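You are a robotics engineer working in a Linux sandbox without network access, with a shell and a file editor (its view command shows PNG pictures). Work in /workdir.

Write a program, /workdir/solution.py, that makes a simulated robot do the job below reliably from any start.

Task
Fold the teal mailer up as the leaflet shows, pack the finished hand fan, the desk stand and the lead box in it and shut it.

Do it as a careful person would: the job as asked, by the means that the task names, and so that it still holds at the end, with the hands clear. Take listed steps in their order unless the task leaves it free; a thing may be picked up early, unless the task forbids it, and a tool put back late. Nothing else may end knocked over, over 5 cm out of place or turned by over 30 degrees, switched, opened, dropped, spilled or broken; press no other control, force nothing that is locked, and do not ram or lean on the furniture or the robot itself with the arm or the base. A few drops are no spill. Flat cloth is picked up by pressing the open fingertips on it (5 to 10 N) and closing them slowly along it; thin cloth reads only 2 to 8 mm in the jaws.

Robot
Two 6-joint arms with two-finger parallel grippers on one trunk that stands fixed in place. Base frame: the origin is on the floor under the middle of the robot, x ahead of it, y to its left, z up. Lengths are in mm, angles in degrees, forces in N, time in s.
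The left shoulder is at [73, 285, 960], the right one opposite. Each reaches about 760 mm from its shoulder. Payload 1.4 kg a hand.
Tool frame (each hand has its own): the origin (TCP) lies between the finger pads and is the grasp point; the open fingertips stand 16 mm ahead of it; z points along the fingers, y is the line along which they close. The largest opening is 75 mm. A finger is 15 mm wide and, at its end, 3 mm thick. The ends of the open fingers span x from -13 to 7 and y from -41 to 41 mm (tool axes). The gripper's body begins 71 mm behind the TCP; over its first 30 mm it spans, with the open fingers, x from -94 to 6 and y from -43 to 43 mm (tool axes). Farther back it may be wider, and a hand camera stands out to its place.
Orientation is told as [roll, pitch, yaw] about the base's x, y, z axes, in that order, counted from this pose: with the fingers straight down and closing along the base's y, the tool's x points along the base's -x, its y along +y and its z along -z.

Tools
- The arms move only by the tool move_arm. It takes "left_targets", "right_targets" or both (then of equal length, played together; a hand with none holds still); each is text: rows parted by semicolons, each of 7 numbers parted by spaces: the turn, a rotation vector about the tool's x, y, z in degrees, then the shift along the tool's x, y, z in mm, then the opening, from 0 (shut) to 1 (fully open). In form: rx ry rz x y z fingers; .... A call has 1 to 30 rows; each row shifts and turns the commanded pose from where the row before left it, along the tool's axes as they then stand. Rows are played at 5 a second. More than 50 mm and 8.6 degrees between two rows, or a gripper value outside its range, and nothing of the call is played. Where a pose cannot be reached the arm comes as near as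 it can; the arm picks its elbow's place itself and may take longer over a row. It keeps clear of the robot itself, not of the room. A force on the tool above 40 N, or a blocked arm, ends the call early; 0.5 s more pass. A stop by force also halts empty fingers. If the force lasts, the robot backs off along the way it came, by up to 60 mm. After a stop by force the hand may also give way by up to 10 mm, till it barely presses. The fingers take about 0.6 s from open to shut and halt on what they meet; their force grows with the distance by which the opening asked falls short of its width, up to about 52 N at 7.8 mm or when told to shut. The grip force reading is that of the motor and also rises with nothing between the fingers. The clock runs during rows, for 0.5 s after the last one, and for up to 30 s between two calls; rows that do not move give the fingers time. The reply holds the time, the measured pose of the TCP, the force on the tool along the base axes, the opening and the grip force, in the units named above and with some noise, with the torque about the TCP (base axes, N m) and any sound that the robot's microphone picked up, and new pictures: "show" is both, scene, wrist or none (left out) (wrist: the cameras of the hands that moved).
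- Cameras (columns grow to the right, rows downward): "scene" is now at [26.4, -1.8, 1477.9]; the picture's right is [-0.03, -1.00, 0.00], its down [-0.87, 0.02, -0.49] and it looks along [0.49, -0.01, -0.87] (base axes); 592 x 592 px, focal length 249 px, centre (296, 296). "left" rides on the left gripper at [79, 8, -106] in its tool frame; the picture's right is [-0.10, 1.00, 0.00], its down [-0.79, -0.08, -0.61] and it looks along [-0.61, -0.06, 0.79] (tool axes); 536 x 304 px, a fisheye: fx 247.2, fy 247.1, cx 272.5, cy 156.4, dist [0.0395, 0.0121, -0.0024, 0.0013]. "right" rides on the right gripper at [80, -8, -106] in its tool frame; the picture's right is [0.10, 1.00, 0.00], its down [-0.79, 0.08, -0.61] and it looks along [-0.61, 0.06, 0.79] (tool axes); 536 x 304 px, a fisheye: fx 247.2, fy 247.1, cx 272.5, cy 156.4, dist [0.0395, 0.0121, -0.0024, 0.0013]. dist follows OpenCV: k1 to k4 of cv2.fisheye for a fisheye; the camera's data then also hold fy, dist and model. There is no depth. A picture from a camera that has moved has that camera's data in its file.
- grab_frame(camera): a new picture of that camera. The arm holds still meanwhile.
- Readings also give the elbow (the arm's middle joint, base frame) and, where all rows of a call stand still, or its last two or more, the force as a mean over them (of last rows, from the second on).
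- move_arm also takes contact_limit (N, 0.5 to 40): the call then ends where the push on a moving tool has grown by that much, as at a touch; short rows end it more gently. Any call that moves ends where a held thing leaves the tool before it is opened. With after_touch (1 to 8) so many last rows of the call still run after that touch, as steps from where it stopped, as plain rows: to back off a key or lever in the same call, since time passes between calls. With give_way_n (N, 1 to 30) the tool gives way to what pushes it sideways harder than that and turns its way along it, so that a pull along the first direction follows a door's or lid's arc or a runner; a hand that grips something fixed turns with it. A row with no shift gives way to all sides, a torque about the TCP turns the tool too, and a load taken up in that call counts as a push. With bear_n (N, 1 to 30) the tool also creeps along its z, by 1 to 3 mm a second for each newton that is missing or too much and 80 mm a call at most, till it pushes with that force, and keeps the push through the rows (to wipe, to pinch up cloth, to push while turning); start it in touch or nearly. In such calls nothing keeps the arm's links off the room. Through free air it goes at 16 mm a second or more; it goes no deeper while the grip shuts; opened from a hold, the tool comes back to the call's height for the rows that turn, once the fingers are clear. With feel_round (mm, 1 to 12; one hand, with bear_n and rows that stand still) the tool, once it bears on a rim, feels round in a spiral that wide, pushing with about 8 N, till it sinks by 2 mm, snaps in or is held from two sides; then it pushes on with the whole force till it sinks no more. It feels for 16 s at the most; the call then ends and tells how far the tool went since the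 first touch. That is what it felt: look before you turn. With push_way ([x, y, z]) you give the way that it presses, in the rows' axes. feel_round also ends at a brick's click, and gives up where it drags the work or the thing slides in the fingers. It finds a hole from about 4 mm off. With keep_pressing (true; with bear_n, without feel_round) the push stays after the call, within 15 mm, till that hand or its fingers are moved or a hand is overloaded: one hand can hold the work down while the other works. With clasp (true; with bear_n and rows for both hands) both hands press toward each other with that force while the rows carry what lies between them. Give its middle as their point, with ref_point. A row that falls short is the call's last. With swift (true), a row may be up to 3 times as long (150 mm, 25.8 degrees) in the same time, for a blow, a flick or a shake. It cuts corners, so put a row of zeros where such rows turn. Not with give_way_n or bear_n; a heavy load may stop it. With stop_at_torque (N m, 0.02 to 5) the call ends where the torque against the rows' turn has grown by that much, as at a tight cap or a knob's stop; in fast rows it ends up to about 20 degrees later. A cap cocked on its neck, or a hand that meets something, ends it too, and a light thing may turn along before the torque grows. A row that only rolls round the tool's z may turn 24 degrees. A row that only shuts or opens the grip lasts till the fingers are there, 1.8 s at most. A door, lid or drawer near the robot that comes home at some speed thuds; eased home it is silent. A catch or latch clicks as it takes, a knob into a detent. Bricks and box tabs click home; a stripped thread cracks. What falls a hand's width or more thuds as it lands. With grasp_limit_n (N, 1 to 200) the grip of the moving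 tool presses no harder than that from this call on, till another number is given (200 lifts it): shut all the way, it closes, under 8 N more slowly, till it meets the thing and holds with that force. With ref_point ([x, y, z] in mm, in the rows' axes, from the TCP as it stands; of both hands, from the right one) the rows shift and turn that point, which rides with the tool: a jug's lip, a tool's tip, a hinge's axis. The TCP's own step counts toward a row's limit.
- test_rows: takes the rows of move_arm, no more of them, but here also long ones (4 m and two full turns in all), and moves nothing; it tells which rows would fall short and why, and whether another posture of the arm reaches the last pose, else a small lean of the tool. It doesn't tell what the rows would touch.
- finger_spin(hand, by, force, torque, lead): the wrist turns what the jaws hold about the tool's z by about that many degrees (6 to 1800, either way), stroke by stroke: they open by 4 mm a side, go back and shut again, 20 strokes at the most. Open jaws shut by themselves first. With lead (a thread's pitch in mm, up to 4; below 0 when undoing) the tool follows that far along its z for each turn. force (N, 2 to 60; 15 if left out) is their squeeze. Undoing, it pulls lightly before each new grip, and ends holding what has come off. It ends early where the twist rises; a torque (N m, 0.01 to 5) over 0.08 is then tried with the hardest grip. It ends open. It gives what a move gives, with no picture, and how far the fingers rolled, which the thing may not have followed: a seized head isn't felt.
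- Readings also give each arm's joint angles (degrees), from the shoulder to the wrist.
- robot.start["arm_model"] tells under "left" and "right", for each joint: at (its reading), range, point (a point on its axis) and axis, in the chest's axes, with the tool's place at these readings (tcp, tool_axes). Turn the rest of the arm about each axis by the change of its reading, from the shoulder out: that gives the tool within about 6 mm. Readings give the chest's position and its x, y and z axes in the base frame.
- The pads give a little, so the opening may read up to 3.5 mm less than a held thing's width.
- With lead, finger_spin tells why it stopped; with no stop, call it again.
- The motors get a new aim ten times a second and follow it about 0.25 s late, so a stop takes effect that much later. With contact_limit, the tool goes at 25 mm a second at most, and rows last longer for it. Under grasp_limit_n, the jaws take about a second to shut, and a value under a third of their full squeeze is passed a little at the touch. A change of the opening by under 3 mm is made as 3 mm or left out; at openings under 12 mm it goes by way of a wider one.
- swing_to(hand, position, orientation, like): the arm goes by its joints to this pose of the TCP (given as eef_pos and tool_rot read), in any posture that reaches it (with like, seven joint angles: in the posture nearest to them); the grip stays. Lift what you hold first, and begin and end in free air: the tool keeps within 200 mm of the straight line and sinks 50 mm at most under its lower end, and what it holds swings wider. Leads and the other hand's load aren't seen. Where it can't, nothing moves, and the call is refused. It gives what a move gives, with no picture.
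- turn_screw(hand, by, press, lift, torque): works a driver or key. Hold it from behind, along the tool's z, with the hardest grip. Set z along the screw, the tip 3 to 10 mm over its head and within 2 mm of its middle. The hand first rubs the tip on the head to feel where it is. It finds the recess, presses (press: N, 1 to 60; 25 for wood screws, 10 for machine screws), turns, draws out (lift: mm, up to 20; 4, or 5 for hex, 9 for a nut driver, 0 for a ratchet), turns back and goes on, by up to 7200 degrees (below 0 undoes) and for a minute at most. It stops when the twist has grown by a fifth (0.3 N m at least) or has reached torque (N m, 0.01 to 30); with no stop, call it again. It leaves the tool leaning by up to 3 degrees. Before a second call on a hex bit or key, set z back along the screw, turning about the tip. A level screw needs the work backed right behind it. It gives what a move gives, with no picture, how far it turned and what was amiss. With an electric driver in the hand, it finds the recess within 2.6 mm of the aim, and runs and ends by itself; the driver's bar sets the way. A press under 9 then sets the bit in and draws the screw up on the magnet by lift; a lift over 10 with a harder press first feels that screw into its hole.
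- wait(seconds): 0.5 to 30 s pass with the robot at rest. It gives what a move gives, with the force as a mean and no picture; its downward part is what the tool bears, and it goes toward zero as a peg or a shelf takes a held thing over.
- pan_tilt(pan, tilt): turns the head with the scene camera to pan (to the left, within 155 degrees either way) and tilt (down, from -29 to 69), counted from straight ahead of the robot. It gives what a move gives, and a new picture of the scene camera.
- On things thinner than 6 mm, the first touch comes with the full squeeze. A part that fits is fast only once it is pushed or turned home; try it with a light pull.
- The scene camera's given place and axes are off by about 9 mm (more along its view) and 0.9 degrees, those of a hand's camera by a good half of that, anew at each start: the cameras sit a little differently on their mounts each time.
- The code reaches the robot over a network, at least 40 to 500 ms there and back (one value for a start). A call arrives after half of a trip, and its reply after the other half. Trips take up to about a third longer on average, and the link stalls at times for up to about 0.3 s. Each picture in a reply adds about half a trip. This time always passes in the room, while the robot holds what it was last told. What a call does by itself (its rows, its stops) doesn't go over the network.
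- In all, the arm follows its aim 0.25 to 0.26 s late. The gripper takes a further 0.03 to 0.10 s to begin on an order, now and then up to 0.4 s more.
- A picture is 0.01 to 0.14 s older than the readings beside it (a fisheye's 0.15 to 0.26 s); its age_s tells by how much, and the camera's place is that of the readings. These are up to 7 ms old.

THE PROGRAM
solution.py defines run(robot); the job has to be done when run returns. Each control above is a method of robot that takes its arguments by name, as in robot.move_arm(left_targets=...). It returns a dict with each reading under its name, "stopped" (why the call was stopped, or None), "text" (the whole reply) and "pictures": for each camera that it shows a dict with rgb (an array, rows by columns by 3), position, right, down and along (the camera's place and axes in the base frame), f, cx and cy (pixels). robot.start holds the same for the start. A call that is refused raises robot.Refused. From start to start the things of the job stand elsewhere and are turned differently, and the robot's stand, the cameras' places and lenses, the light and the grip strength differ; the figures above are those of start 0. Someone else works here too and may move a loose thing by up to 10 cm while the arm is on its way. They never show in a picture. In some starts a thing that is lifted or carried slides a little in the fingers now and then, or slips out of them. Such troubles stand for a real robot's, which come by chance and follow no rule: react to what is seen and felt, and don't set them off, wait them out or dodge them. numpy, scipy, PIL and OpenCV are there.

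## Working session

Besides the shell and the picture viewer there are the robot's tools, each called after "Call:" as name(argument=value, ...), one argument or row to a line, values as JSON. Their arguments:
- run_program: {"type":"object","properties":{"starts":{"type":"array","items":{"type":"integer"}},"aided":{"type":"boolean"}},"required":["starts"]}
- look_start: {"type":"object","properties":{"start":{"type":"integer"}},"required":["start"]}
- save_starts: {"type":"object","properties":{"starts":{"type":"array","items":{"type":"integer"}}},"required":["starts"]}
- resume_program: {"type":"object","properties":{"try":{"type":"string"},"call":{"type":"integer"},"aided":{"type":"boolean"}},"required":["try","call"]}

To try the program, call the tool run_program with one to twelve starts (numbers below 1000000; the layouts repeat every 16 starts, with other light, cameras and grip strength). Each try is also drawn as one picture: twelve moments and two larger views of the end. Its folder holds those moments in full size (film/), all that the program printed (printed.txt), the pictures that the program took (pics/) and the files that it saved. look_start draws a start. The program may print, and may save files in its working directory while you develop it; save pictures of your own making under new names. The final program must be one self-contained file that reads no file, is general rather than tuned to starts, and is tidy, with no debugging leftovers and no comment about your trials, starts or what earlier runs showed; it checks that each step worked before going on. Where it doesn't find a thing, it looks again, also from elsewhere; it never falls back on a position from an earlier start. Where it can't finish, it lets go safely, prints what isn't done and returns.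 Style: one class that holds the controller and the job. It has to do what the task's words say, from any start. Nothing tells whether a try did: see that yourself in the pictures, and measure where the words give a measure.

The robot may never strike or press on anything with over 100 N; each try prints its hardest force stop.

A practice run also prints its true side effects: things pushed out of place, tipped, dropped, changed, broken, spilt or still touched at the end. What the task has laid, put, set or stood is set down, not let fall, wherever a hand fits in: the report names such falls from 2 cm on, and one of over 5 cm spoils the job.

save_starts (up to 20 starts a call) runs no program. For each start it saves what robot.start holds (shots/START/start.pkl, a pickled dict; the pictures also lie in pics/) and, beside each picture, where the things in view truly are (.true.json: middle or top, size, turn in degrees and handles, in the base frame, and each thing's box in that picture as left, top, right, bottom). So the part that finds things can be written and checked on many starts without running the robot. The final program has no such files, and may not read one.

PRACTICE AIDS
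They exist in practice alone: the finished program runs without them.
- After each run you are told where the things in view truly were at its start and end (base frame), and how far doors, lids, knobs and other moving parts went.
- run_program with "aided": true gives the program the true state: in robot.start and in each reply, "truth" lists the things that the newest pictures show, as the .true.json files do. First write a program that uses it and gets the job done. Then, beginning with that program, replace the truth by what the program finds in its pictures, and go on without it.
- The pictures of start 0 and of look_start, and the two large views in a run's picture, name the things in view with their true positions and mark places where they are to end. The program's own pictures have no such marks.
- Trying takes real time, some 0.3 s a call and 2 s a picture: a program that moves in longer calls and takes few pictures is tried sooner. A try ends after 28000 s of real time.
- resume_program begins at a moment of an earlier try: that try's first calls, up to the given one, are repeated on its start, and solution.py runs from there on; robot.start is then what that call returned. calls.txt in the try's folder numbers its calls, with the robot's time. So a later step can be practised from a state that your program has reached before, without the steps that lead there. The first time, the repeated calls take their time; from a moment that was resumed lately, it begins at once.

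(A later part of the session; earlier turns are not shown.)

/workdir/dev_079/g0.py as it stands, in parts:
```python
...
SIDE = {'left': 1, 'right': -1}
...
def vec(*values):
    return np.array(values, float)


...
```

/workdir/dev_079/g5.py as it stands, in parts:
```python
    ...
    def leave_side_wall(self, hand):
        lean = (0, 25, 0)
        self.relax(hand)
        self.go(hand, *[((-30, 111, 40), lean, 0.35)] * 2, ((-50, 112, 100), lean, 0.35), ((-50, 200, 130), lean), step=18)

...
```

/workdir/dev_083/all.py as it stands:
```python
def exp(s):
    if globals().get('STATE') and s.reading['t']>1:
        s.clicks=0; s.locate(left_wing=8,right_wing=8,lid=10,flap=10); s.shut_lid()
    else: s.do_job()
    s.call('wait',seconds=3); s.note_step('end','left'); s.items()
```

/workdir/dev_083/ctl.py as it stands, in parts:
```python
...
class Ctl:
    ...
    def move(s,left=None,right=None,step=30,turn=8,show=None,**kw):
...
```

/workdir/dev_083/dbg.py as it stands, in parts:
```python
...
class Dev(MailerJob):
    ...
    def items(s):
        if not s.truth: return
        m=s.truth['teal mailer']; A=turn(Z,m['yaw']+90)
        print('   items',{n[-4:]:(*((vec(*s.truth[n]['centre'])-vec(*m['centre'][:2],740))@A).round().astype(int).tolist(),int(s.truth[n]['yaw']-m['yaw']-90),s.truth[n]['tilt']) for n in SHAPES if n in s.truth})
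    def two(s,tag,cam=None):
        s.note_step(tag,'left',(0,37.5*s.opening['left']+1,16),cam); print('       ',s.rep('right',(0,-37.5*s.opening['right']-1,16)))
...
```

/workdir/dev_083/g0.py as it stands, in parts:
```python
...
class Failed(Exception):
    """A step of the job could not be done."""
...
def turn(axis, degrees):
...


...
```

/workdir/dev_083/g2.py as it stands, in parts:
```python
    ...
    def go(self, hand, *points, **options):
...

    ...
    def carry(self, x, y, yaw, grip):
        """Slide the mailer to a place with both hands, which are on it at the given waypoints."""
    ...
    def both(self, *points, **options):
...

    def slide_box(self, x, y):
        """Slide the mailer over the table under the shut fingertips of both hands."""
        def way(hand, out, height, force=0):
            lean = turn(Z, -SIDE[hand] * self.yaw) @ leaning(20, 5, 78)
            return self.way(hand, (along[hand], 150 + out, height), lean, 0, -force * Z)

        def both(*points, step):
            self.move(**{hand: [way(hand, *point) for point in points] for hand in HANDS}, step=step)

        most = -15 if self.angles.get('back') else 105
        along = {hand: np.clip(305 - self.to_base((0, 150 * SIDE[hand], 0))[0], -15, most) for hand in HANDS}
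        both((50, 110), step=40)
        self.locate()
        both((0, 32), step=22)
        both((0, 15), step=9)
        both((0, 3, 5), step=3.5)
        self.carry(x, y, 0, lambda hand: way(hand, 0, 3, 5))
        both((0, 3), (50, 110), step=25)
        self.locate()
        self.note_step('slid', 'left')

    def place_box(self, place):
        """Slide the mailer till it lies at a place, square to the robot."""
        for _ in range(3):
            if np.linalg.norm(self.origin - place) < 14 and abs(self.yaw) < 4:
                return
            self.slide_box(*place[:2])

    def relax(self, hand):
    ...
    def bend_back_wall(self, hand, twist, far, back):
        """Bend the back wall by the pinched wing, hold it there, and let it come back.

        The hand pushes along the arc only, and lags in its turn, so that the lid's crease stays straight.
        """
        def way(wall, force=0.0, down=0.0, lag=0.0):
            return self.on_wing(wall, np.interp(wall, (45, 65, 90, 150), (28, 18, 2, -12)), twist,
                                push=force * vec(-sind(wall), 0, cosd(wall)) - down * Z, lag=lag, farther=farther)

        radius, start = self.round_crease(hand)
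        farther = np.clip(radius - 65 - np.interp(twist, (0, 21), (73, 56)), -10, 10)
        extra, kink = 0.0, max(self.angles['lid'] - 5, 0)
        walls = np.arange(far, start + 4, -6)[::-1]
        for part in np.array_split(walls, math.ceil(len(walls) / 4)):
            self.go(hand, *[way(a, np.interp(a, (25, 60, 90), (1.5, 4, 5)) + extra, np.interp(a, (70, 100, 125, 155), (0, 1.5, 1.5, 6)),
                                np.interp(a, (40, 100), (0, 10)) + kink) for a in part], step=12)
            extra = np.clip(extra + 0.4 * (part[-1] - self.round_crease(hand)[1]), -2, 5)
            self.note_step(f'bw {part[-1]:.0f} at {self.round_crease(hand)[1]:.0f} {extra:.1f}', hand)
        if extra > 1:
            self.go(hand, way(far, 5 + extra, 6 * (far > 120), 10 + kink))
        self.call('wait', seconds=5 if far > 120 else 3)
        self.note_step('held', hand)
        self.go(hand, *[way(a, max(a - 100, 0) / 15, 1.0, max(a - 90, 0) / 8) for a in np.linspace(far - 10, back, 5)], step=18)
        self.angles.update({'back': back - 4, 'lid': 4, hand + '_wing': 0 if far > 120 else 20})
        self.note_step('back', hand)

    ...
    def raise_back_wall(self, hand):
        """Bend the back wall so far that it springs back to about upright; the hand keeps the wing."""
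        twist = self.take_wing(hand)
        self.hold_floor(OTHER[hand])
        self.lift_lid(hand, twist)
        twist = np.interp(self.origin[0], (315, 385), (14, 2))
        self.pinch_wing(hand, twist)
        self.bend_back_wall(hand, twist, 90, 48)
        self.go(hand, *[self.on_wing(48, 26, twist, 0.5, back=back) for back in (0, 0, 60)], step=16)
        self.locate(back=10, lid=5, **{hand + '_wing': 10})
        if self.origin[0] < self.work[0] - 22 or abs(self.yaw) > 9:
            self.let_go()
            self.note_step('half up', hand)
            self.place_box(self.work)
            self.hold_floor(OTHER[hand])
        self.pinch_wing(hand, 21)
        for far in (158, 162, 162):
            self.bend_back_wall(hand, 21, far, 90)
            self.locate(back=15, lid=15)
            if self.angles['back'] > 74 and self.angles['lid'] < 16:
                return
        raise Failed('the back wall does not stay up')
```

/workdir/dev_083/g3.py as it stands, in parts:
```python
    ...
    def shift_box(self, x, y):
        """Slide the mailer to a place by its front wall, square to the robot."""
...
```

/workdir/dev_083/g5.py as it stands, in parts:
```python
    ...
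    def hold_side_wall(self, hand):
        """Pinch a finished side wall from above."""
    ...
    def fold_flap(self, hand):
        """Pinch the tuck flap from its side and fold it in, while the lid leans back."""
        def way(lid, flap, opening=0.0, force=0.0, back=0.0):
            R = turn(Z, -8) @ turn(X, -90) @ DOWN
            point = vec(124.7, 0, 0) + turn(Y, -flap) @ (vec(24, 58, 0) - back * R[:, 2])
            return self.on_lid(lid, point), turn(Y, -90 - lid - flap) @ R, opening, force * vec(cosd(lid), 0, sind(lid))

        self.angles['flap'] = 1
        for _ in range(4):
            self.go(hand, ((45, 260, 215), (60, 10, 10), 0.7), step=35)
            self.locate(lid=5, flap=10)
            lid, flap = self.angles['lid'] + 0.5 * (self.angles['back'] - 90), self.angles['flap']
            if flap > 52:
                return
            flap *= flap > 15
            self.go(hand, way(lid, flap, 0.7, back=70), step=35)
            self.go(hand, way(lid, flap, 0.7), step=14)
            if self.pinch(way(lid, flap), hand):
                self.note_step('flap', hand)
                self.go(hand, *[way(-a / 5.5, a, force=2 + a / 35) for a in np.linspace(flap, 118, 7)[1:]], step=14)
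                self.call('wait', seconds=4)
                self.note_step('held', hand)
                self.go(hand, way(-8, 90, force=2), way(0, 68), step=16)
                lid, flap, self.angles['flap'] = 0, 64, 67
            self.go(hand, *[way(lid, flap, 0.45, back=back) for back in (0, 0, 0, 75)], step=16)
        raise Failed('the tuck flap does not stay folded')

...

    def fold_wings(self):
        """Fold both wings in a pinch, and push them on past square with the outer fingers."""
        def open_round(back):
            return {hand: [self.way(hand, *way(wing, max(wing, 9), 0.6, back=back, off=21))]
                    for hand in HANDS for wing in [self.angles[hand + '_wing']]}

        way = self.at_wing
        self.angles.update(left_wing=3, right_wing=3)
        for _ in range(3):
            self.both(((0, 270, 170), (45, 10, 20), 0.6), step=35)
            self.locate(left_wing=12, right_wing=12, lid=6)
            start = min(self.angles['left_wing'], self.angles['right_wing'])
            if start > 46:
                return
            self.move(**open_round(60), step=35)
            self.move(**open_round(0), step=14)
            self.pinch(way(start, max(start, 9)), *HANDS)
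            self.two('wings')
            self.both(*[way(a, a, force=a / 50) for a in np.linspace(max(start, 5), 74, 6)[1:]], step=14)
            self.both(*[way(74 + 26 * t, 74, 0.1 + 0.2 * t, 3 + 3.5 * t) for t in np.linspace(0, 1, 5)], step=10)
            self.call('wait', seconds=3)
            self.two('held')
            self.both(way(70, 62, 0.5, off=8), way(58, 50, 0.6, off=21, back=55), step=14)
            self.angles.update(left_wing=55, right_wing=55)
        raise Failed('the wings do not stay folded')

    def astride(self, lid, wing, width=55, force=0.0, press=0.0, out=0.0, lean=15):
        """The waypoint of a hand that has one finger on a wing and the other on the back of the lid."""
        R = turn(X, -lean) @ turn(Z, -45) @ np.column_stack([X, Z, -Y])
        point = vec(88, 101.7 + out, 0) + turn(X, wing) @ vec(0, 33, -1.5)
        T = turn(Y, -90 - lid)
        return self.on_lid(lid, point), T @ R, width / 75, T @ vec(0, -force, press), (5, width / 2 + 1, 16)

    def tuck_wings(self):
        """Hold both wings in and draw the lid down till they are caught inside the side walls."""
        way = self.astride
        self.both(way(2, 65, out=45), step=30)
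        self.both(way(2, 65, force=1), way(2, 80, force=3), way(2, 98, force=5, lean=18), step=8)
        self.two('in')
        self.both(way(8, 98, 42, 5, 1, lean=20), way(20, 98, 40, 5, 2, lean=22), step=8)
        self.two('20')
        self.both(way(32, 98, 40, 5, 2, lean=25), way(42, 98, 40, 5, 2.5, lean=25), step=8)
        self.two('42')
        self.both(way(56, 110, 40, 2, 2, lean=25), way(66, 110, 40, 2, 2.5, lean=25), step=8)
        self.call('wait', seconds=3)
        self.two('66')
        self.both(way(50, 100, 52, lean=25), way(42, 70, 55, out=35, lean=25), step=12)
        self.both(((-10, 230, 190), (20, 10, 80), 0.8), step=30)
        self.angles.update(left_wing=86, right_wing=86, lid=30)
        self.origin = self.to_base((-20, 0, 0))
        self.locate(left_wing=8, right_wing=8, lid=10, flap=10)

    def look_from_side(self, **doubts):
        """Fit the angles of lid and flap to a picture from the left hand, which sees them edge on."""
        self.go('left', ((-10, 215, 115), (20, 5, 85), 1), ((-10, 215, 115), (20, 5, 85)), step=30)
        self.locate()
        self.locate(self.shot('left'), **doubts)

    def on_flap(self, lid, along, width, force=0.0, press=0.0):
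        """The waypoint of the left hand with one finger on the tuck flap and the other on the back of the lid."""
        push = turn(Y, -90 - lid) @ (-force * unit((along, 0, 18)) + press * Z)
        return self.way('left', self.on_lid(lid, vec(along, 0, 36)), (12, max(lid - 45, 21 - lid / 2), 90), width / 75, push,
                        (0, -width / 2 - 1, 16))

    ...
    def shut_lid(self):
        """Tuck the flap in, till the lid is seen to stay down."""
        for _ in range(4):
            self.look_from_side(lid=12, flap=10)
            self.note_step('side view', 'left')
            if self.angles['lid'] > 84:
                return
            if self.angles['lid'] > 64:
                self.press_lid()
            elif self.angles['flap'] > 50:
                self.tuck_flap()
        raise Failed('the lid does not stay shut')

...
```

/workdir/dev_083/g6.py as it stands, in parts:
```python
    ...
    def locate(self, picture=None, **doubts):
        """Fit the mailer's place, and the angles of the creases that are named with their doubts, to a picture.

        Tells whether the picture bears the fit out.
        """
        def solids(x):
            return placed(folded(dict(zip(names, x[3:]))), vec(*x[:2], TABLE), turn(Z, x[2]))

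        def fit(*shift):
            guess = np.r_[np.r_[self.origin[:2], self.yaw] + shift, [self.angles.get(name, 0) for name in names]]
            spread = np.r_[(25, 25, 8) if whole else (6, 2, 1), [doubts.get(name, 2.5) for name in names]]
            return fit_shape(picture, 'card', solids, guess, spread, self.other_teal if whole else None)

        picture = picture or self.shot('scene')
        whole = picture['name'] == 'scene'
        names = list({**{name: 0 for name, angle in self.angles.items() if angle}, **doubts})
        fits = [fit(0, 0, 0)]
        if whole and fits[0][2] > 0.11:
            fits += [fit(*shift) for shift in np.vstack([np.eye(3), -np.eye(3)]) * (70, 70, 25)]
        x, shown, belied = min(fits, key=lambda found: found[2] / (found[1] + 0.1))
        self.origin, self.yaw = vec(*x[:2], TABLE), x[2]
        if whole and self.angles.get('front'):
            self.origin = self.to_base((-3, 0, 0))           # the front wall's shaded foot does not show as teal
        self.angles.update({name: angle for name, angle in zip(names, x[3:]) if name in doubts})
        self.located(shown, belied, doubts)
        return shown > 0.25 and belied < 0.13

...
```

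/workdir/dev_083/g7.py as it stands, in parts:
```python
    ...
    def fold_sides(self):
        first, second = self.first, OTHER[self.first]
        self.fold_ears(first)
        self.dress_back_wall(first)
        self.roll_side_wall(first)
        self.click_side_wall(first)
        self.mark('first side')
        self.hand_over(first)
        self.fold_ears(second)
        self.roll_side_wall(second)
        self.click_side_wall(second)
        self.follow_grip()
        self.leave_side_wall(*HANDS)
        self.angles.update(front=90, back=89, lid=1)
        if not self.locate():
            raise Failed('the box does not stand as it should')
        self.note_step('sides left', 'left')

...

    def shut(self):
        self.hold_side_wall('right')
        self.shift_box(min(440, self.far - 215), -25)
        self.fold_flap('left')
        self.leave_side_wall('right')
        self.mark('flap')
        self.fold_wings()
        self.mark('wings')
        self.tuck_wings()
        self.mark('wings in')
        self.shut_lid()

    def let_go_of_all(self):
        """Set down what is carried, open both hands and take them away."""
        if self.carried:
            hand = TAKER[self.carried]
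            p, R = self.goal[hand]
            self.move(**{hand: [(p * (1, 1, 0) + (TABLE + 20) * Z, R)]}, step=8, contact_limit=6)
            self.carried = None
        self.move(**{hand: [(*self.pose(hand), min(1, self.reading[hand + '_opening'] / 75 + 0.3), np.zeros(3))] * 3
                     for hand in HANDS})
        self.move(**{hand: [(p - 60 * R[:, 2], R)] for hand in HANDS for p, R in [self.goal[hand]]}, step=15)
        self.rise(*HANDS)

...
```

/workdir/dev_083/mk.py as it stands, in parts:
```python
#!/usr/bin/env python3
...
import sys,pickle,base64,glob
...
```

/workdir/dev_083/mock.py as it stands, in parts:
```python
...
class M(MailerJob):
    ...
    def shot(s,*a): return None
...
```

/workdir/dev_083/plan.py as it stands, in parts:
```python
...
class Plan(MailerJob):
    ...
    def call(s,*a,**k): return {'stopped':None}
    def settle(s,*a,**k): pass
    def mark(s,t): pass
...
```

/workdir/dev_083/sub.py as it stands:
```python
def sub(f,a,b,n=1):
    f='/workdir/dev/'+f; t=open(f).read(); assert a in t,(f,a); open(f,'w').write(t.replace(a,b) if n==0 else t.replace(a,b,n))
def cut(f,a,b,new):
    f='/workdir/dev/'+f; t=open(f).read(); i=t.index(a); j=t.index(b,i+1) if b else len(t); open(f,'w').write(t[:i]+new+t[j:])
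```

View /workdir/view/a.png

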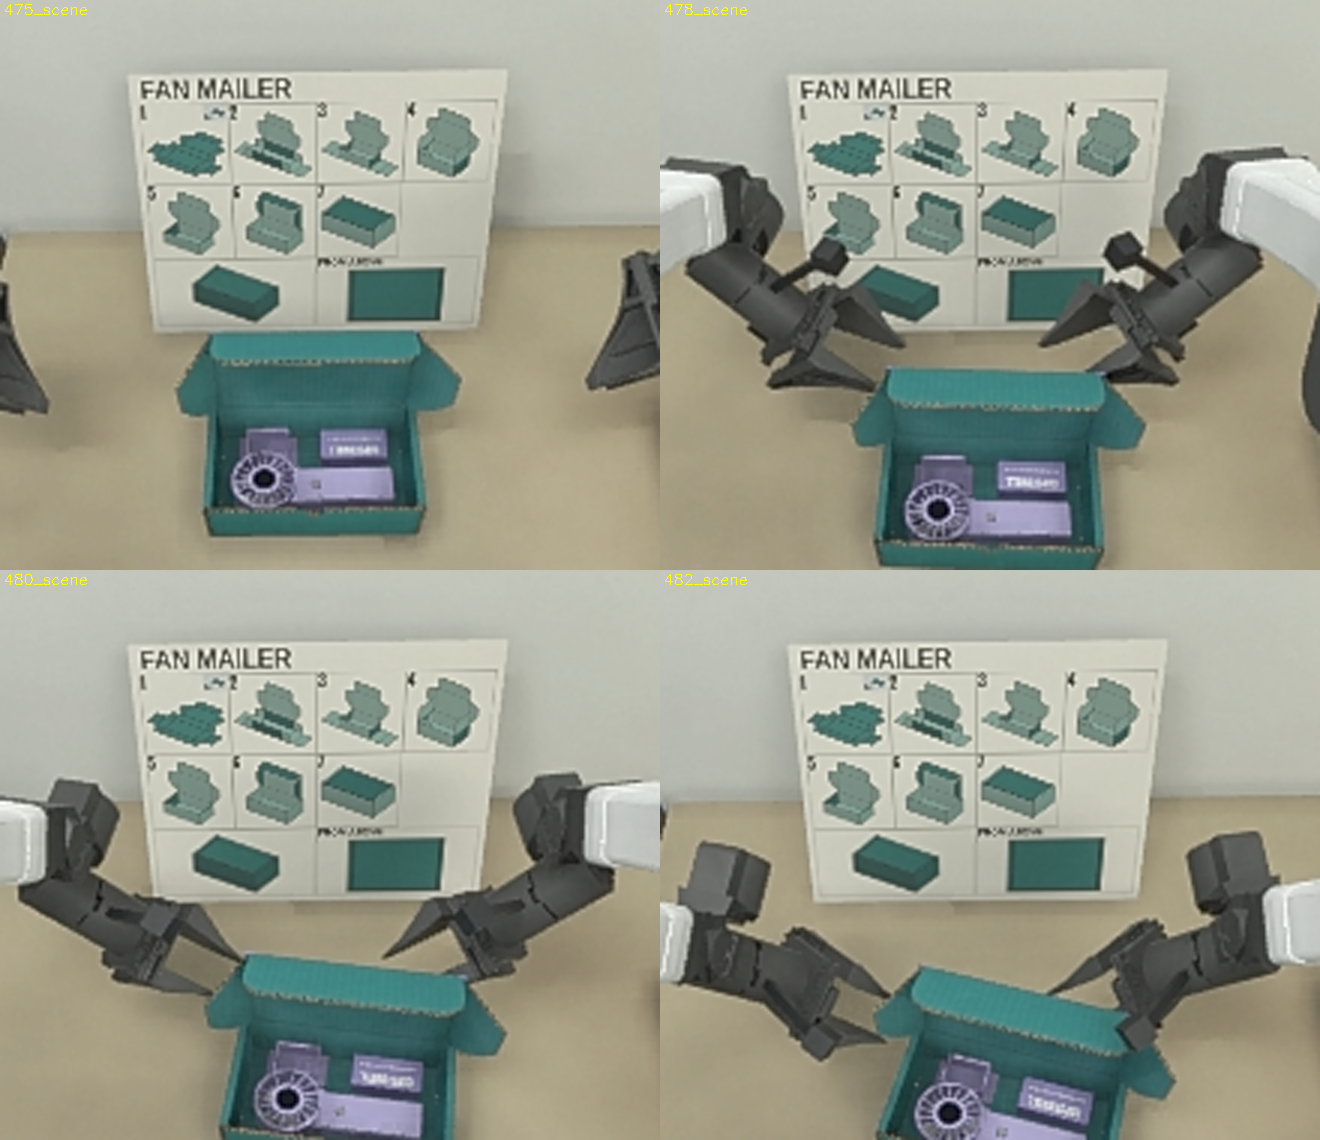

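```bash
cd /workdir; cat > /tmp/e.py <<'EOF'
exec(open('/workdir/dev/sub.py').read())
# back wall: firmer overbend, box laid a little askew against the drift
sub('g2.py',"""        if extra > 1:
            self.go(hand, way(far, 5 + extra, 6 * (far > 120), 10 + kink))
        self.call('wait', seconds=5 if far > 120 else 3)
""","""        if far > 120:
            self.go(hand, way(far + 3, 7.5 + max(extra, 0) / 2, 7, 10 + kink), step=8)
        self.call('wait', seconds=6 if far > 120 else 3)
""")
sub('g2.py','''    def slide_box(self, x, y):
''','''    def slide_box(self, x, y, yaw):
''')
sub('g2.py',"self.carry(x, y, 0, lambda","self.carry(x, y, yaw, lambda")
sub('g2.py','''        """Slide the mailer till it lies at a place, square to the robot."""
        for _ in range(3):
            if np.linalg.norm(self.origin - place) < 14 and abs(self.yaw) < 4:
                return
            self.slide_box(*place[:2])
''','''        """Slide the mailer till it lies at a place, a little askew: raising the lid will draw it round."""
        yaw = -3 * SIDE[self.first]
        for _ in range(3):
            if np.linalg.norm(self.origin - place) < 14 and abs(self.yaw - yaw) < 4:
                return
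            self.slide_box(*place[:2], yaw)
''')
sub('g2.py',"or abs(self.yaw) > 9:","or abs(self.yaw) > 8:")
# wings
cut('g5.py',"    def fold_wings(self):","    def astride(",'''    def fold_wings(self):
        """Fold both wings in a pinch, and push them on past square with the outer fingers."""
        def as_seen(opening, back=0.0, off=21.0):
            return {hand: [self.way(hand, *way(wing, max(wing, 9), opening, back=back, off=off))]
                    for hand in HANDS for wing in [min(self.angles[hand + '_wing'], 70)]}

        way = self.at_wing
        for far in (112, 118, 124, None):
            self.both(((0, 270, 170), (45, 10, 20), 0.6), step=35)
            self.locate(left_wing=12, right_wing=12, lid=6)
            wings = self.angles['left_wing'], self.angles['right_wing']
            if min(wings) > (58 if far else 50):
                return
            if not far:
                raise Failed('the wings do not stay folded')
            self.move(**as_seen(0.6, 60), step=35)
            self.move(**as_seen(0.6), step=14)
            self.move(**{hand: points * 4 for hand, points in as_seen(0, off=0).items()}, grasp_limit_n=200)
            self.two('wings')
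            self.both(*[way(a, a, force=a / 50) for a in np.linspace(np.clip(max(wings), 5, 70), 76, 6)[1:]], step=14)
            self.both(*[way(76 + (far - 76) * t, 76, 0.1 + 0.3 * t, 3 + 2.5 * t) for t in np.linspace(0, 1, 5)], step=10)
            self.two('pushed')
            self.settle(*HANDS, within=3, tries=2, most=5)
            self.call('wait', seconds=3)
            self.two('held')
            self.both(way(76, 66, 0.5, off=8), way(62, 54, 0.6, off=21, back=55), step=14)
            self.angles.update(left_wing=60, right_wing=60)

''')
sub('g5.py',"turn(X, wing) @ vec(0, 33, -1.5)","turn(X, wing) @ vec(0, 35, -1.5)")
sub('g5.py','''        """Hold both wings in and draw the lid down till they are caught inside the side walls."""''','''        """Hold both wings in and draw the lid down; tells whether they are caught inside the side walls."""''')
sub('g5.py',"""        self.locate(left_wing=8, right_wing=8, lid=10, flap=10)
""","""        self.locate(left_wing=8, right_wing=8, lid=10, flap=10)
        return self.angles['lid'] > 18
""")
cut('g5.py',"    def look_from_side(","    def on_flap(",'''    def look_from_side(self):
        """Fit the angles of lid and flap to a picture from the left hand, which sees them edge on."""
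        self.go('left', ((-10, 215, 115), (20, 5, 85), 1), ((-10, 215, 115), (20, 5, 85)), step=30)
        scene, side, place = self.shot('scene'), self.shot('left'), (self.origin, self.yaw)
        for lid, flap in ((self.angles['lid'], self.angles['flap']), (35, 68), (68, 100), (90, 90)):
            self.origin, self.yaw = place
            self.angles.update(lid=lid, flap=flap)
            if self.locate(scene) and self.locate(side, lid=12, flap=10):
                return
        raise Failed('the lid does not stand as it should')

''')
sub('g5.py',"self.look_from_side(lid=12, flap=10)","self.look_from_side()")
sub('g5.py',"        self.angles['flap'] = 1\n","")
sub('g6.py',"return shown > 0.25 and belied < 0.13","return shown > 0.08 and belied < 0.13")
sub('g7.py',"self.angles.update(front=90, back=89, lid=1)","self.angles.update(front=90, back=89, lid=1, flap=1, left_wing=2, right_wing=2)")
cut('g7.py',"    def shut(self):","    def let_go_of_all(",'''    def shut(self):
        for _ in range(3):
            self.hold_side_wall('right')
            self.shift_box(min(440, self.far - 215), -25)
            self.fold_flap('left')
            self.leave_side_wall('right')
            self.mark('flap')
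            self.fold_wings()
            self.mark('wings')
            if self.tuck_wings():
                self.mark('wings in')
                return self.shut_lid()
        raise Failed('the wings do not go into the box')

''')
EOF
python3 /tmp/e.py; sed -i 's/if d.get(.back.)==15: s.angles.update(back=88,lid=1)/if d.get("back")==15: s.angles.update(back=88,lid=1)/' dev/mock.py; sed -i 's/for first,y,x in ((.*/for first,y,x in (("right",45,375),):/' dev/mock.py;  python3 dev/mock.py; python3 dev/mk.py all.py; for s in 3 12 7 1 2 14 5 10; do echo "--- $s"; awk '/MARK surveyed/{p=1} /MARK prepare/{exit} p' runs/083_start$s/log.txt | grep -E "aside|slid|#|MARK" | sed -E 's/: [lr] \[.*\| / /' | cut -c1-110 | tr '\n' ';' | sed -E 's/ +/ /g'; echo; done
```

```text
right 45 375 472 {'lift_lid': (-9, 219), 'bend_back_wall': (-1, 35), 'leave_side_wall': (31, 14, 2.4, 'm5', 'tf', [-30.0, 112.0, 53.0]), 'lay': (19, 136, 0.0, 'f-root', 'fw', [-17.0, -2.0, 26.0]), 'fold_flap': (7, 194), 'tuck_wings': (2, 173)}
--- 3
== MARK surveyed call 43 t 61.6;aside hand fan (0, -5, 0) [426.4 402. 740. ] [532. 404. 740.] 105;[60 89s] aside box 350 96 741 -28 0 ;aside desk stand (1, -5, 0) [ 367.1 -258.8 740. ] [ 512. -304. 740.] -180;[74 107s] aside box 350 96 741 -28 0 ;aside lead box (1, -30, 0) [ 625.1 -175.1 740. ] [ 516. -236. 740.] -180;[91 128s] aside box 350 96 741 -28 0 ;== MARK cleared call 94 t 133.2;[105 152s] slid box 373 58 742 -7 0 ;[116 164s] slid box 377 56 742 -4 0 ;
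--- 12
== MARK surveyed call 43 t 60.1;aside desk stand (1, -25, 0) [ 319. -354.1 740. ] [ 628. -412. 740.] -180;[57 84s] aside box 390 -35 741 30 0 ;== MARK cleared call 60 t 88.3;[71 104s] slid box 388 -46 742 6 0 ;[82 117s] slid box 385 -44 742 3 0 ;
--- 7
== MARK surveyed call 43 t 80.2;aside hand fan (1, -10, 0) [587.5 280.7 740. ] [532. 396. 740.] 105;[60 114s] aside box 416 52 741 -18 0 ;aside lead box (0, -5, 0) [ 362.6 -276.2 740. ] [ 516. -320. 740.] 0;[74 138s] aside box 416 52 741 -18 0 ;== MARK cleared call 77 t 144.2;[88 166s] slid box 395 46 742 -7 0 ;[99 183s] slid box 387 44 742 -4 0 ;
--- 1
== MARK surveyed call 48 t 67.5;aside hand fan (1, -5, 0) [501.4 414.3 740. ] [524. 404. 740.] -90;[62 88s] aside box 417 -3 741 25 0 ;aside desk stand (0, -5, 0) [ 374.8 -262. 740. ] [ 512. -304. 740.] 0;[76 109s] aside box 417 -3 741 25 0 ;aside lead box (0, -35, 0) [ 655.7 -120.7 740. ] [ 620. -308. 740.] 0;[93 130s] aside box 417 -3 741 25 0 ;== MARK cleared call 96 t 135.3;[107 152s] slid box 389 49 742 6 0 ;[118 164s] slid box 385 54 742 3 0 ;
--- 2
== MARK surveyed call 43 t 71.3;aside hand fan (0, -5, 0) [343.9 338.3 740. ] [520. 336. 740.] -90;[57 97s] aside box 329 -9 741 21 0 ;aside lead box (0, -5, 0) [ 394.7 -356. 740. ] [ 496. -320. 740.] -90;[72 126s] aside box 329 -9 741 21 0 ;== MARK cleared call 75 t 132.2;[87 153s] slid box 336 -40 742 4 0 ;[99 168s] slid box 335 -42 742 3 0 ;
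--- 14
== MARK surveyed call 43 t 65.0;aside hand fan (0, -5, 0) [480.9 289.7 740. ] [520. 336. 740.] -90;[60 94s] aside box 298 -44 741 28 0 ;aside desk stand (1, -5, 0) [ 414.9 -345.4 740. ] [ 512. -376. 740.] -180;[76 114s] aside box 298 -44 741 28 0 ;== MARK cleared call 79 t 120.0;[90 139s] slid box 328 -48 741 5 0 ;[102 152s] slid box 328 -46 742 3 0 ;
--- 5
== MARK surveyed call 50 t 75.7;aside hand fan (0, -5, 0) [465.3 373. 740. ] [524. 396. 740.] -90;[64 97s] aside box 382 16 741 6 0 ;== MARK cleared call 67 t 102.5;[78 118s] slid box 385 39 742 3 0 ;
--- 10
== MARK surveyed call 43 t 63.2;aside hand fan (1, -5, 0) [457.5 470.5 740. ] [532. 444. 740.] 105;[57 87s] aside box 395 107 741 -10 0 ;aside desk stand (0, -5, 0) [ 418.6 -203.1 740. ] [ 512. -256. 740.] 0;[71 110s] aside box 395 107 741 -10 0 ;aside lead box (0, -30, 0) [ 627.9 -132.9 740. ] [ 516. -188. 740.] 0;[88 131s] aside box 395 107 741 -10 0 ;== MARK cleared call 91 t 135.1;[102 150s] slid box 388 100 742 -4 0 ;[113 162s] slid box 387 100 742 -4 0 ;
```

Call:
run_program(
  starts=[0,4,6,8,9,11,13,15,10,14,5],
  aided=true,
)

```text
start 0: the program ran to its end; ended at 228 s after 125 calls; force stops 0; side effects: none; picture: runs/084_start0/film.png
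truly, at the start (base frame, mm): teal mailer middle [402.0, -107.0, 741.0], turned -88.0 degrees; finished hand fan middle [641.0, 224.0, 762.0], turned 95.0 degrees; teal mailer inside top [406.0, -107.0, 743.0], turned -88.0 degrees; desk stand middle [478.0, -407.0, 753.0], turned -51.0 degrees; lead box middle [575.0, -397.0, 751.0], turned 175.0 degrees; teal mailer left front ear middle [303.0, 29.0, 741.0], turned to -0.0 degrees (shut 90.0, open 0.0); teal mailer front wall middle [306.0, -109.0, 741.0], turned to 0.0 degrees (shut 90.0, open 0.0); teal mailer left outer wall middle [398.0, 39.0, 741.0], turned to 0.0 degrees (shut 90.0, open 0.0); teal mailer left wall top middle [397.0, 75.0, 741.0], turned to 0.0 degrees (shut 90.0, open 0.0); teal mailer left inner wall middle [396.0, 110.0, 741.0], turned to 0.0 degrees (shut 90.0, open 0.0); teal mailer left back ear middle [493.0, 35.0, 741.0], turned to 0.0 degrees (shut 90.0, open 0.0); folded orange t-shirt middle [510.0, -624.0, 769.0], turned -89.0 degrees; teal mailer right front ear middle [311.0, -248.0, 741.0], turned to -0.0 degrees (shut 90.0, open 0.0); folded orange t-shirt middle [516.0, -632.0, 749.0], turned -91.0 degrees; teal mailer back wall middle [499.0, -104.0, 741.0], turned to -0.0 degrees (shut 90.0, open 0.0); teal mailer right outer wall middle [406.0, -253.0, 741.0], turned to 0.0 degrees (shut 90.0, open 0.0)
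truly, at the end (base frame, mm): teal mailer middle [402.0, -107.0, 741.0], turned -88.0 degrees; finished hand fan middle [635.0, 223.0, 762.0], turned 96.0 degrees; teal mailer inside top [406.0, -107.0, 743.0], turned -88.0 degrees; desk stand middle [478.0, -407.0, 753.0], turned -51.0 degrees; lead box middle [575.0, -397.0, 751.0], turned 175.0 degrees; teal mailer right front ear middle [311.0, -248.0, 741.0], turned to -0.0 degrees (shut 90.0, open 0.0); teal mailer right inner wall middle [408.0, -324.0, 741.0], turned to 0.0 degrees (shut 90.0, open 0.0); black charging lead middle [429.0, 513.0, 742.0]; teal mailer right wall top middle [407.0, -288.0, 741.0], turned to 0.0 degrees (shut 90.0, open 0.0); teal mailer right outer wall middle [406.0, -253.0, 741.0], turned to 0.0 degrees (shut 90.0, open 0.0); narrow black plug middle [551.0, 488.0, 745.0], turned -90.0 degrees; folded orange t-shirt middle [510.0, -624.0, 769.0], turned -89.0 degrees; teal mailer right back ear middle [501.0, -243.0, 741.0], turned to 0.0 degrees (shut 90.0, open 0.0); teal mailer front wall middle [306.0, -109.0, 741.0], turned to 0.0 degrees (shut 90.0, open 0.0); folded orange t-shirt middle [516.0, -632.0, 749.0], turned -91.0 degrees; wide black plug middle [552.0, 536.0, 745.0], turned -90.0 degrees
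truly, parts that move: teal mailer left front ear turns from 90 (shut) to 0 (open) degrees: -0 at the start, -0 to -0 on the way, -0 at the end; teal mailer front wall turns from 90 (shut) to 0 (open) degrees: 0 at the start, 0 to 0 on the way, 0 at the end; teal mailer left outer wall turns from 90 (shut) to 0 (open) degrees: 0 at the start, 0 to 0 on the way, 0 at the end; teal mailer left wall top turns from 90 (shut) to 0 (open) degrees: 0 at the start, 0 to 0 on the way, 0 at the end; teal mailer left inner wall turns from 90 (shut) to 0 (open) degrees: 0 at the start, 0 to 0 on the way, 0 at the end; teal mailer left back ear turns from 90 (shut) to 0 (open) degrees: 0 at the start, 0 to 0 on the way, 0 at the end; teal mailer right front ear turns from 90 (shut) to 0 (open) degrees: -0 at the start, -0 to -0 on the way, -0 at the end; teal mailer back wall turns from 90 (shut) to 0 (open) degrees: -0 at the start, -0 to -0 on the way, -0 at the end

start 4: the program ran to its end; ended at 713 s after 465 calls; force stops 0; side effects: none; picture: runs/084_start4/film.png
truly, at the start (base frame, mm): teal mailer middle [324.0, 43.0, 741.0], turned -94.0 degrees; finished hand fan middle [546.0, 307.0, 762.0], turned 34.0 degrees; teal mailer inside top [328.0, 43.0, 743.0], turned -94.0 degrees; desk stand middle [421.0, -282.0, 753.0], turned 1.0 degrees; lead box middle [651.0, -131.0, 751.0], turned -96.0 degrees; teal mailer right wall top middle [312.0, -138.0, 741.0], turned to 0.0 degrees (shut 90.0, open 0.0); teal mailer right outer wall middle [315.0, -102.0, 741.0], turned to 0.0 degrees (shut 90.0, open 0.0); teal mailer right inner wall middle [310.0, -173.0, 741.0], turned to 0.0 degrees (shut 90.0, open 0.0); teal mailer right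 front ear middle [220.0, -89.0, 741.0], turned to -0.0 degrees (shut 90.0, open 0.0); teal mailer right back ear middle [410.0, -101.0, 741.0], turned to 0.0 degrees (shut 90.0, open 0.0); teal mailer left outer wall middle [333.0, 189.0, 741.0], turned to 0.0 degrees (shut 90.0, open 0.0); teal mailer left front ear middle [238.0, 188.0, 741.0], turned to -0.0 degrees (shut 90.0, open 0.0); teal mailer front wall middle [228.0, 50.0, 741.0], turned to 0.0 degrees (shut 90.0, open 0.0); teal mailer left wall top middle [335.0, 225.0, 741.0], turned to 0.0 degrees (shut 90.0, open 0.0); teal mailer left back ear middle [428.0, 176.0, 741.0], turned to 0.0 degrees (shut 90.0, open 0.0); teal mailer back wall middle [420.0, 37.0, 741.0], turned to -0.0 degrees (shut 90.0, open 0.0)
truly, at the end (base frame, mm): teal mailer middle [379.0, 46.0, 741.0], turned -89.0 degrees; finished hand fan middle [521.0, 394.0, 762.0], turned -91.0 degrees; teal mailer inside top [383.0, 46.0, 743.0], turned -89.0 degrees; desk stand middle [418.0, 96.0, 756.0], turned 94.0 degrees; lead box middle [421.0, -365.0, 751.0], turned 178.0 degrees; folded orange t-shirt middle [409.0, -546.0, 769.0], turned -89.0 degrees; folded orange t-shirt middle [416.0, -533.0, 749.0], turned -92.0 degrees; black charging lead middle [329.0, 613.0, 742.0]; teal mailer left lid wing middle [438.0, 173.0, 870.0], turned to -1.0 degrees (shut 90.0, open 0.0); narrow black plug middle [451.0, 588.0, 745.0], turned -90.0 degrees; teal mailer left wall top middle [376.0, 156.0, 807.0], turned to 80.6 degrees (shut 90.0, open 0.0); teal mailer left front ear middle [340.0, 155.0, 773.0], turned to 89.6 degrees (shut 90.0, open 0.0); teal mailer left outer wall middle [376.0, 159.0, 774.0], turned to 89.6 degrees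 (shut 90.0, open 0.0); teal mailer left inner wall middle [376.0, 152.0, 776.0], turned to 98.7 degrees (shut 90.0, open 0.0); wide black plug middle [452.0, 636.0, 745.0], turned -90.0 degrees; teal mailer right lid wing middle [444.0, -79.0, 870.0], turned to -3.0 degrees (shut 90.0, open 0.0)
truly, parts that move: teal mailer right wall top turns from 90 (shut) to 0 (open) degrees: 0 at the start, 0 to 93.5 on the way, 82.6 at the end; teal mailer right outer wall turns from 90 (shut) to 0 (open) degrees: 0 at the start, 0 to 90.5 on the way, 89.6 at the end; teal mailer right inner wall turns from 90 (shut) to 0 (open) degrees: 0 at the start, 0 to 113.4 on the way, 96.7 at the end; teal mailer right front ear turns from 90 (shut) to 0 (open) degrees: -0 at the start, -0 to 166.1 on the way, 89.6 at the end; teal mailer right back ear turns from 90 (shut) to 0 (open) degrees: 0 at the start, -27.8 to 143.6 on the way, 89.6 at the end; teal mailer left outer wall turns from 90 (shut) to 0 (open) degrees: 0 at the start, -2.4 to 90.5 on the way, 89.6 at the end; teal mailer left front ear turns from 90 (shut) to 0 (open) degrees: -0 at the start, -0 to 163.8 on the way, 89.6 at the end; teal mailer front wall turns from 90 (shut) to 0 (open) degrees: 0 at the start, 0 to 108.6 on the way, 89.1 at the end

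start 6: the program ran to its end; ended at 805 s after 494 calls; force stops 0; side effects: none; picture: runs/084_start6/film.png
truly, at the start (base frame, mm): teal mailer middle [269.0, -25.0, 741.0], turned -90.0 degrees; finished hand fan middle [524.0, 239.0, 762.0], turned -140.0 degrees; teal mailer inside top [273.0, -25.0, 743.0], turned -90.0 degrees; desk stand middle [234.0, -331.0, 753.0], turned -5.0 degrees; lead box middle [334.0, -342.0, 751.0], turned 40.0 degrees; teal mailer right wall top middle [269.0, -207.0, 741.0], turned to 0.0 degrees (shut 90.0, open 0.0); teal mailer right inner wall middle [268.0, -243.0, 741.0], turned to 0.0 degrees (shut 90.0, open 0.0); teal mailer right back ear middle [364.0, -165.0, 741.0], turned to 0.0 degrees (shut 90.0, open 0.0); teal mailer left outer wall middle [270.0, 121.0, 741.0], turned to 0.0 degrees (shut 90.0, open 0.0); teal mailer right outer wall middle [269.0, -171.0, 741.0], turned to 0.0 degrees (shut 90.0, open 0.0); teal mailer front wall middle [173.0, -25.0, 741.0], turned to 0.0 degrees (shut 90.0, open 0.0); teal mailer back wall middle [366.0, -26.0, 741.0], turned to -0.0 degrees (shut 90.0, open 0.0); teal mailer left wall top middle [270.0, 156.0, 741.0], turned to 0.0 degrees (shut 90.0, open 0.0); teal mailer left back ear middle [365.0, 113.0, 741.0], turned to 0.0 degrees (shut 90.0, open 0.0); teal mailer left front ear middle [175.0, 114.0, 741.0], turned to -0.0 degrees (shut 90.0, open 0.0); teal mailer right lid wing middle [461.0, -153.0, 741.0], turned to 0.0 degrees (shut 90.0, open 0.0)
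truly, at the end (base frame, mm): teal mailer middle [476.0, -141.0, 741.0], turned -76.0 degrees; finished hand fan middle [453.0, -148.0, 765.0], turned -73.0 degrees; teal mailer inside top [480.0, -140.0, 743.0], turned -76.0 degrees; desk stand middle [498.0, -90.0, 756.0], turned -72.0 degrees; lead box middle [525.0, -182.0, 754.0], turned 102.0 degrees; black charging lead middle [279.0, 563.0, 742.0]; folded orange t-shirt middle [351.0, -580.0, 769.0], turned -86.0 degrees; folded orange t-shirt middle [360.0, -583.0, 749.0], turned -90.0 degrees; narrow black plug middle [401.0, 538.0, 745.0], turned -90.0 degrees; wide black plug middle [402.0, 586.0, 745.0], turned -90.0 degrees; teal mailer right wall top middle [503.0, -248.0, 807.0], turned to 80.0 degrees (shut 90.0, open 0.0); teal mailer right inner wall middle [503.0, -244.0, 776.0], turned to 99.2 degrees (shut 90.0, open 0.0); teal mailer front wall middle [414.0, -157.0, 774.0], turned to 89.5 degrees (shut 90.0, open 0.0); teal mailer right lid wing middle [544.0, -235.0, 871.0], turned to 76.8 degrees (shut 90.0, open 0.0); pink and blue fan jig middle [549.0, 543.0, 770.0], turned -90.0 degrees; teal mailer tuck flap middle [516.0, -131.0, 943.0], turned to 66.3 degrees (shut 90.0, open 0.0)
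truly, parts that move: teal mailer right wall top turns from 90 (shut) to 0 (open) degrees: 0 at the start, 0 to 92.7 on the way, 80 at the end; teal mailer right inner wall turns from 90 (shut) to 0 (open) degrees: 0 at the start, 0 to 108.5 on the way, 99.2 at the end; teal mailer right back ear turns from 90 (shut) to 0 (open) degrees: 0 at the start, -44.3 to 167.3 on the way, 89.6 at the end; teal mailer left outer wall turns from 90 (shut) to 0 (open) degrees: 0 at the start, 0 to 90.4 on the way, 89.6 at the end; teal mailer right outer wall turns from 90 (shut) to 0 (open) degrees: 0 at the start, -1.2 to 90.6 on the way, 89.7 at the end; teal mailer front wall turns from 90 (shut) to 0 (open) degrees: 0 at the start, 0 to 108.1 on the way, 89.5 at the end; teal mailer back wall turns from 90 (shut) to 0 (open) degrees: -0 at the start, -0.1 to 145.7 on the way, 89.7 at the end; teal mailer left wall top turns from 90 (shut) to 0 (open) degrees: 0 at the start, 0 to 96.4 on the way, 81.5 at the end

start 8: the program ran to its end; ended at 923 s after 603 calls; force stops 0; side effects: none; picture: runs/084_start8/film.png
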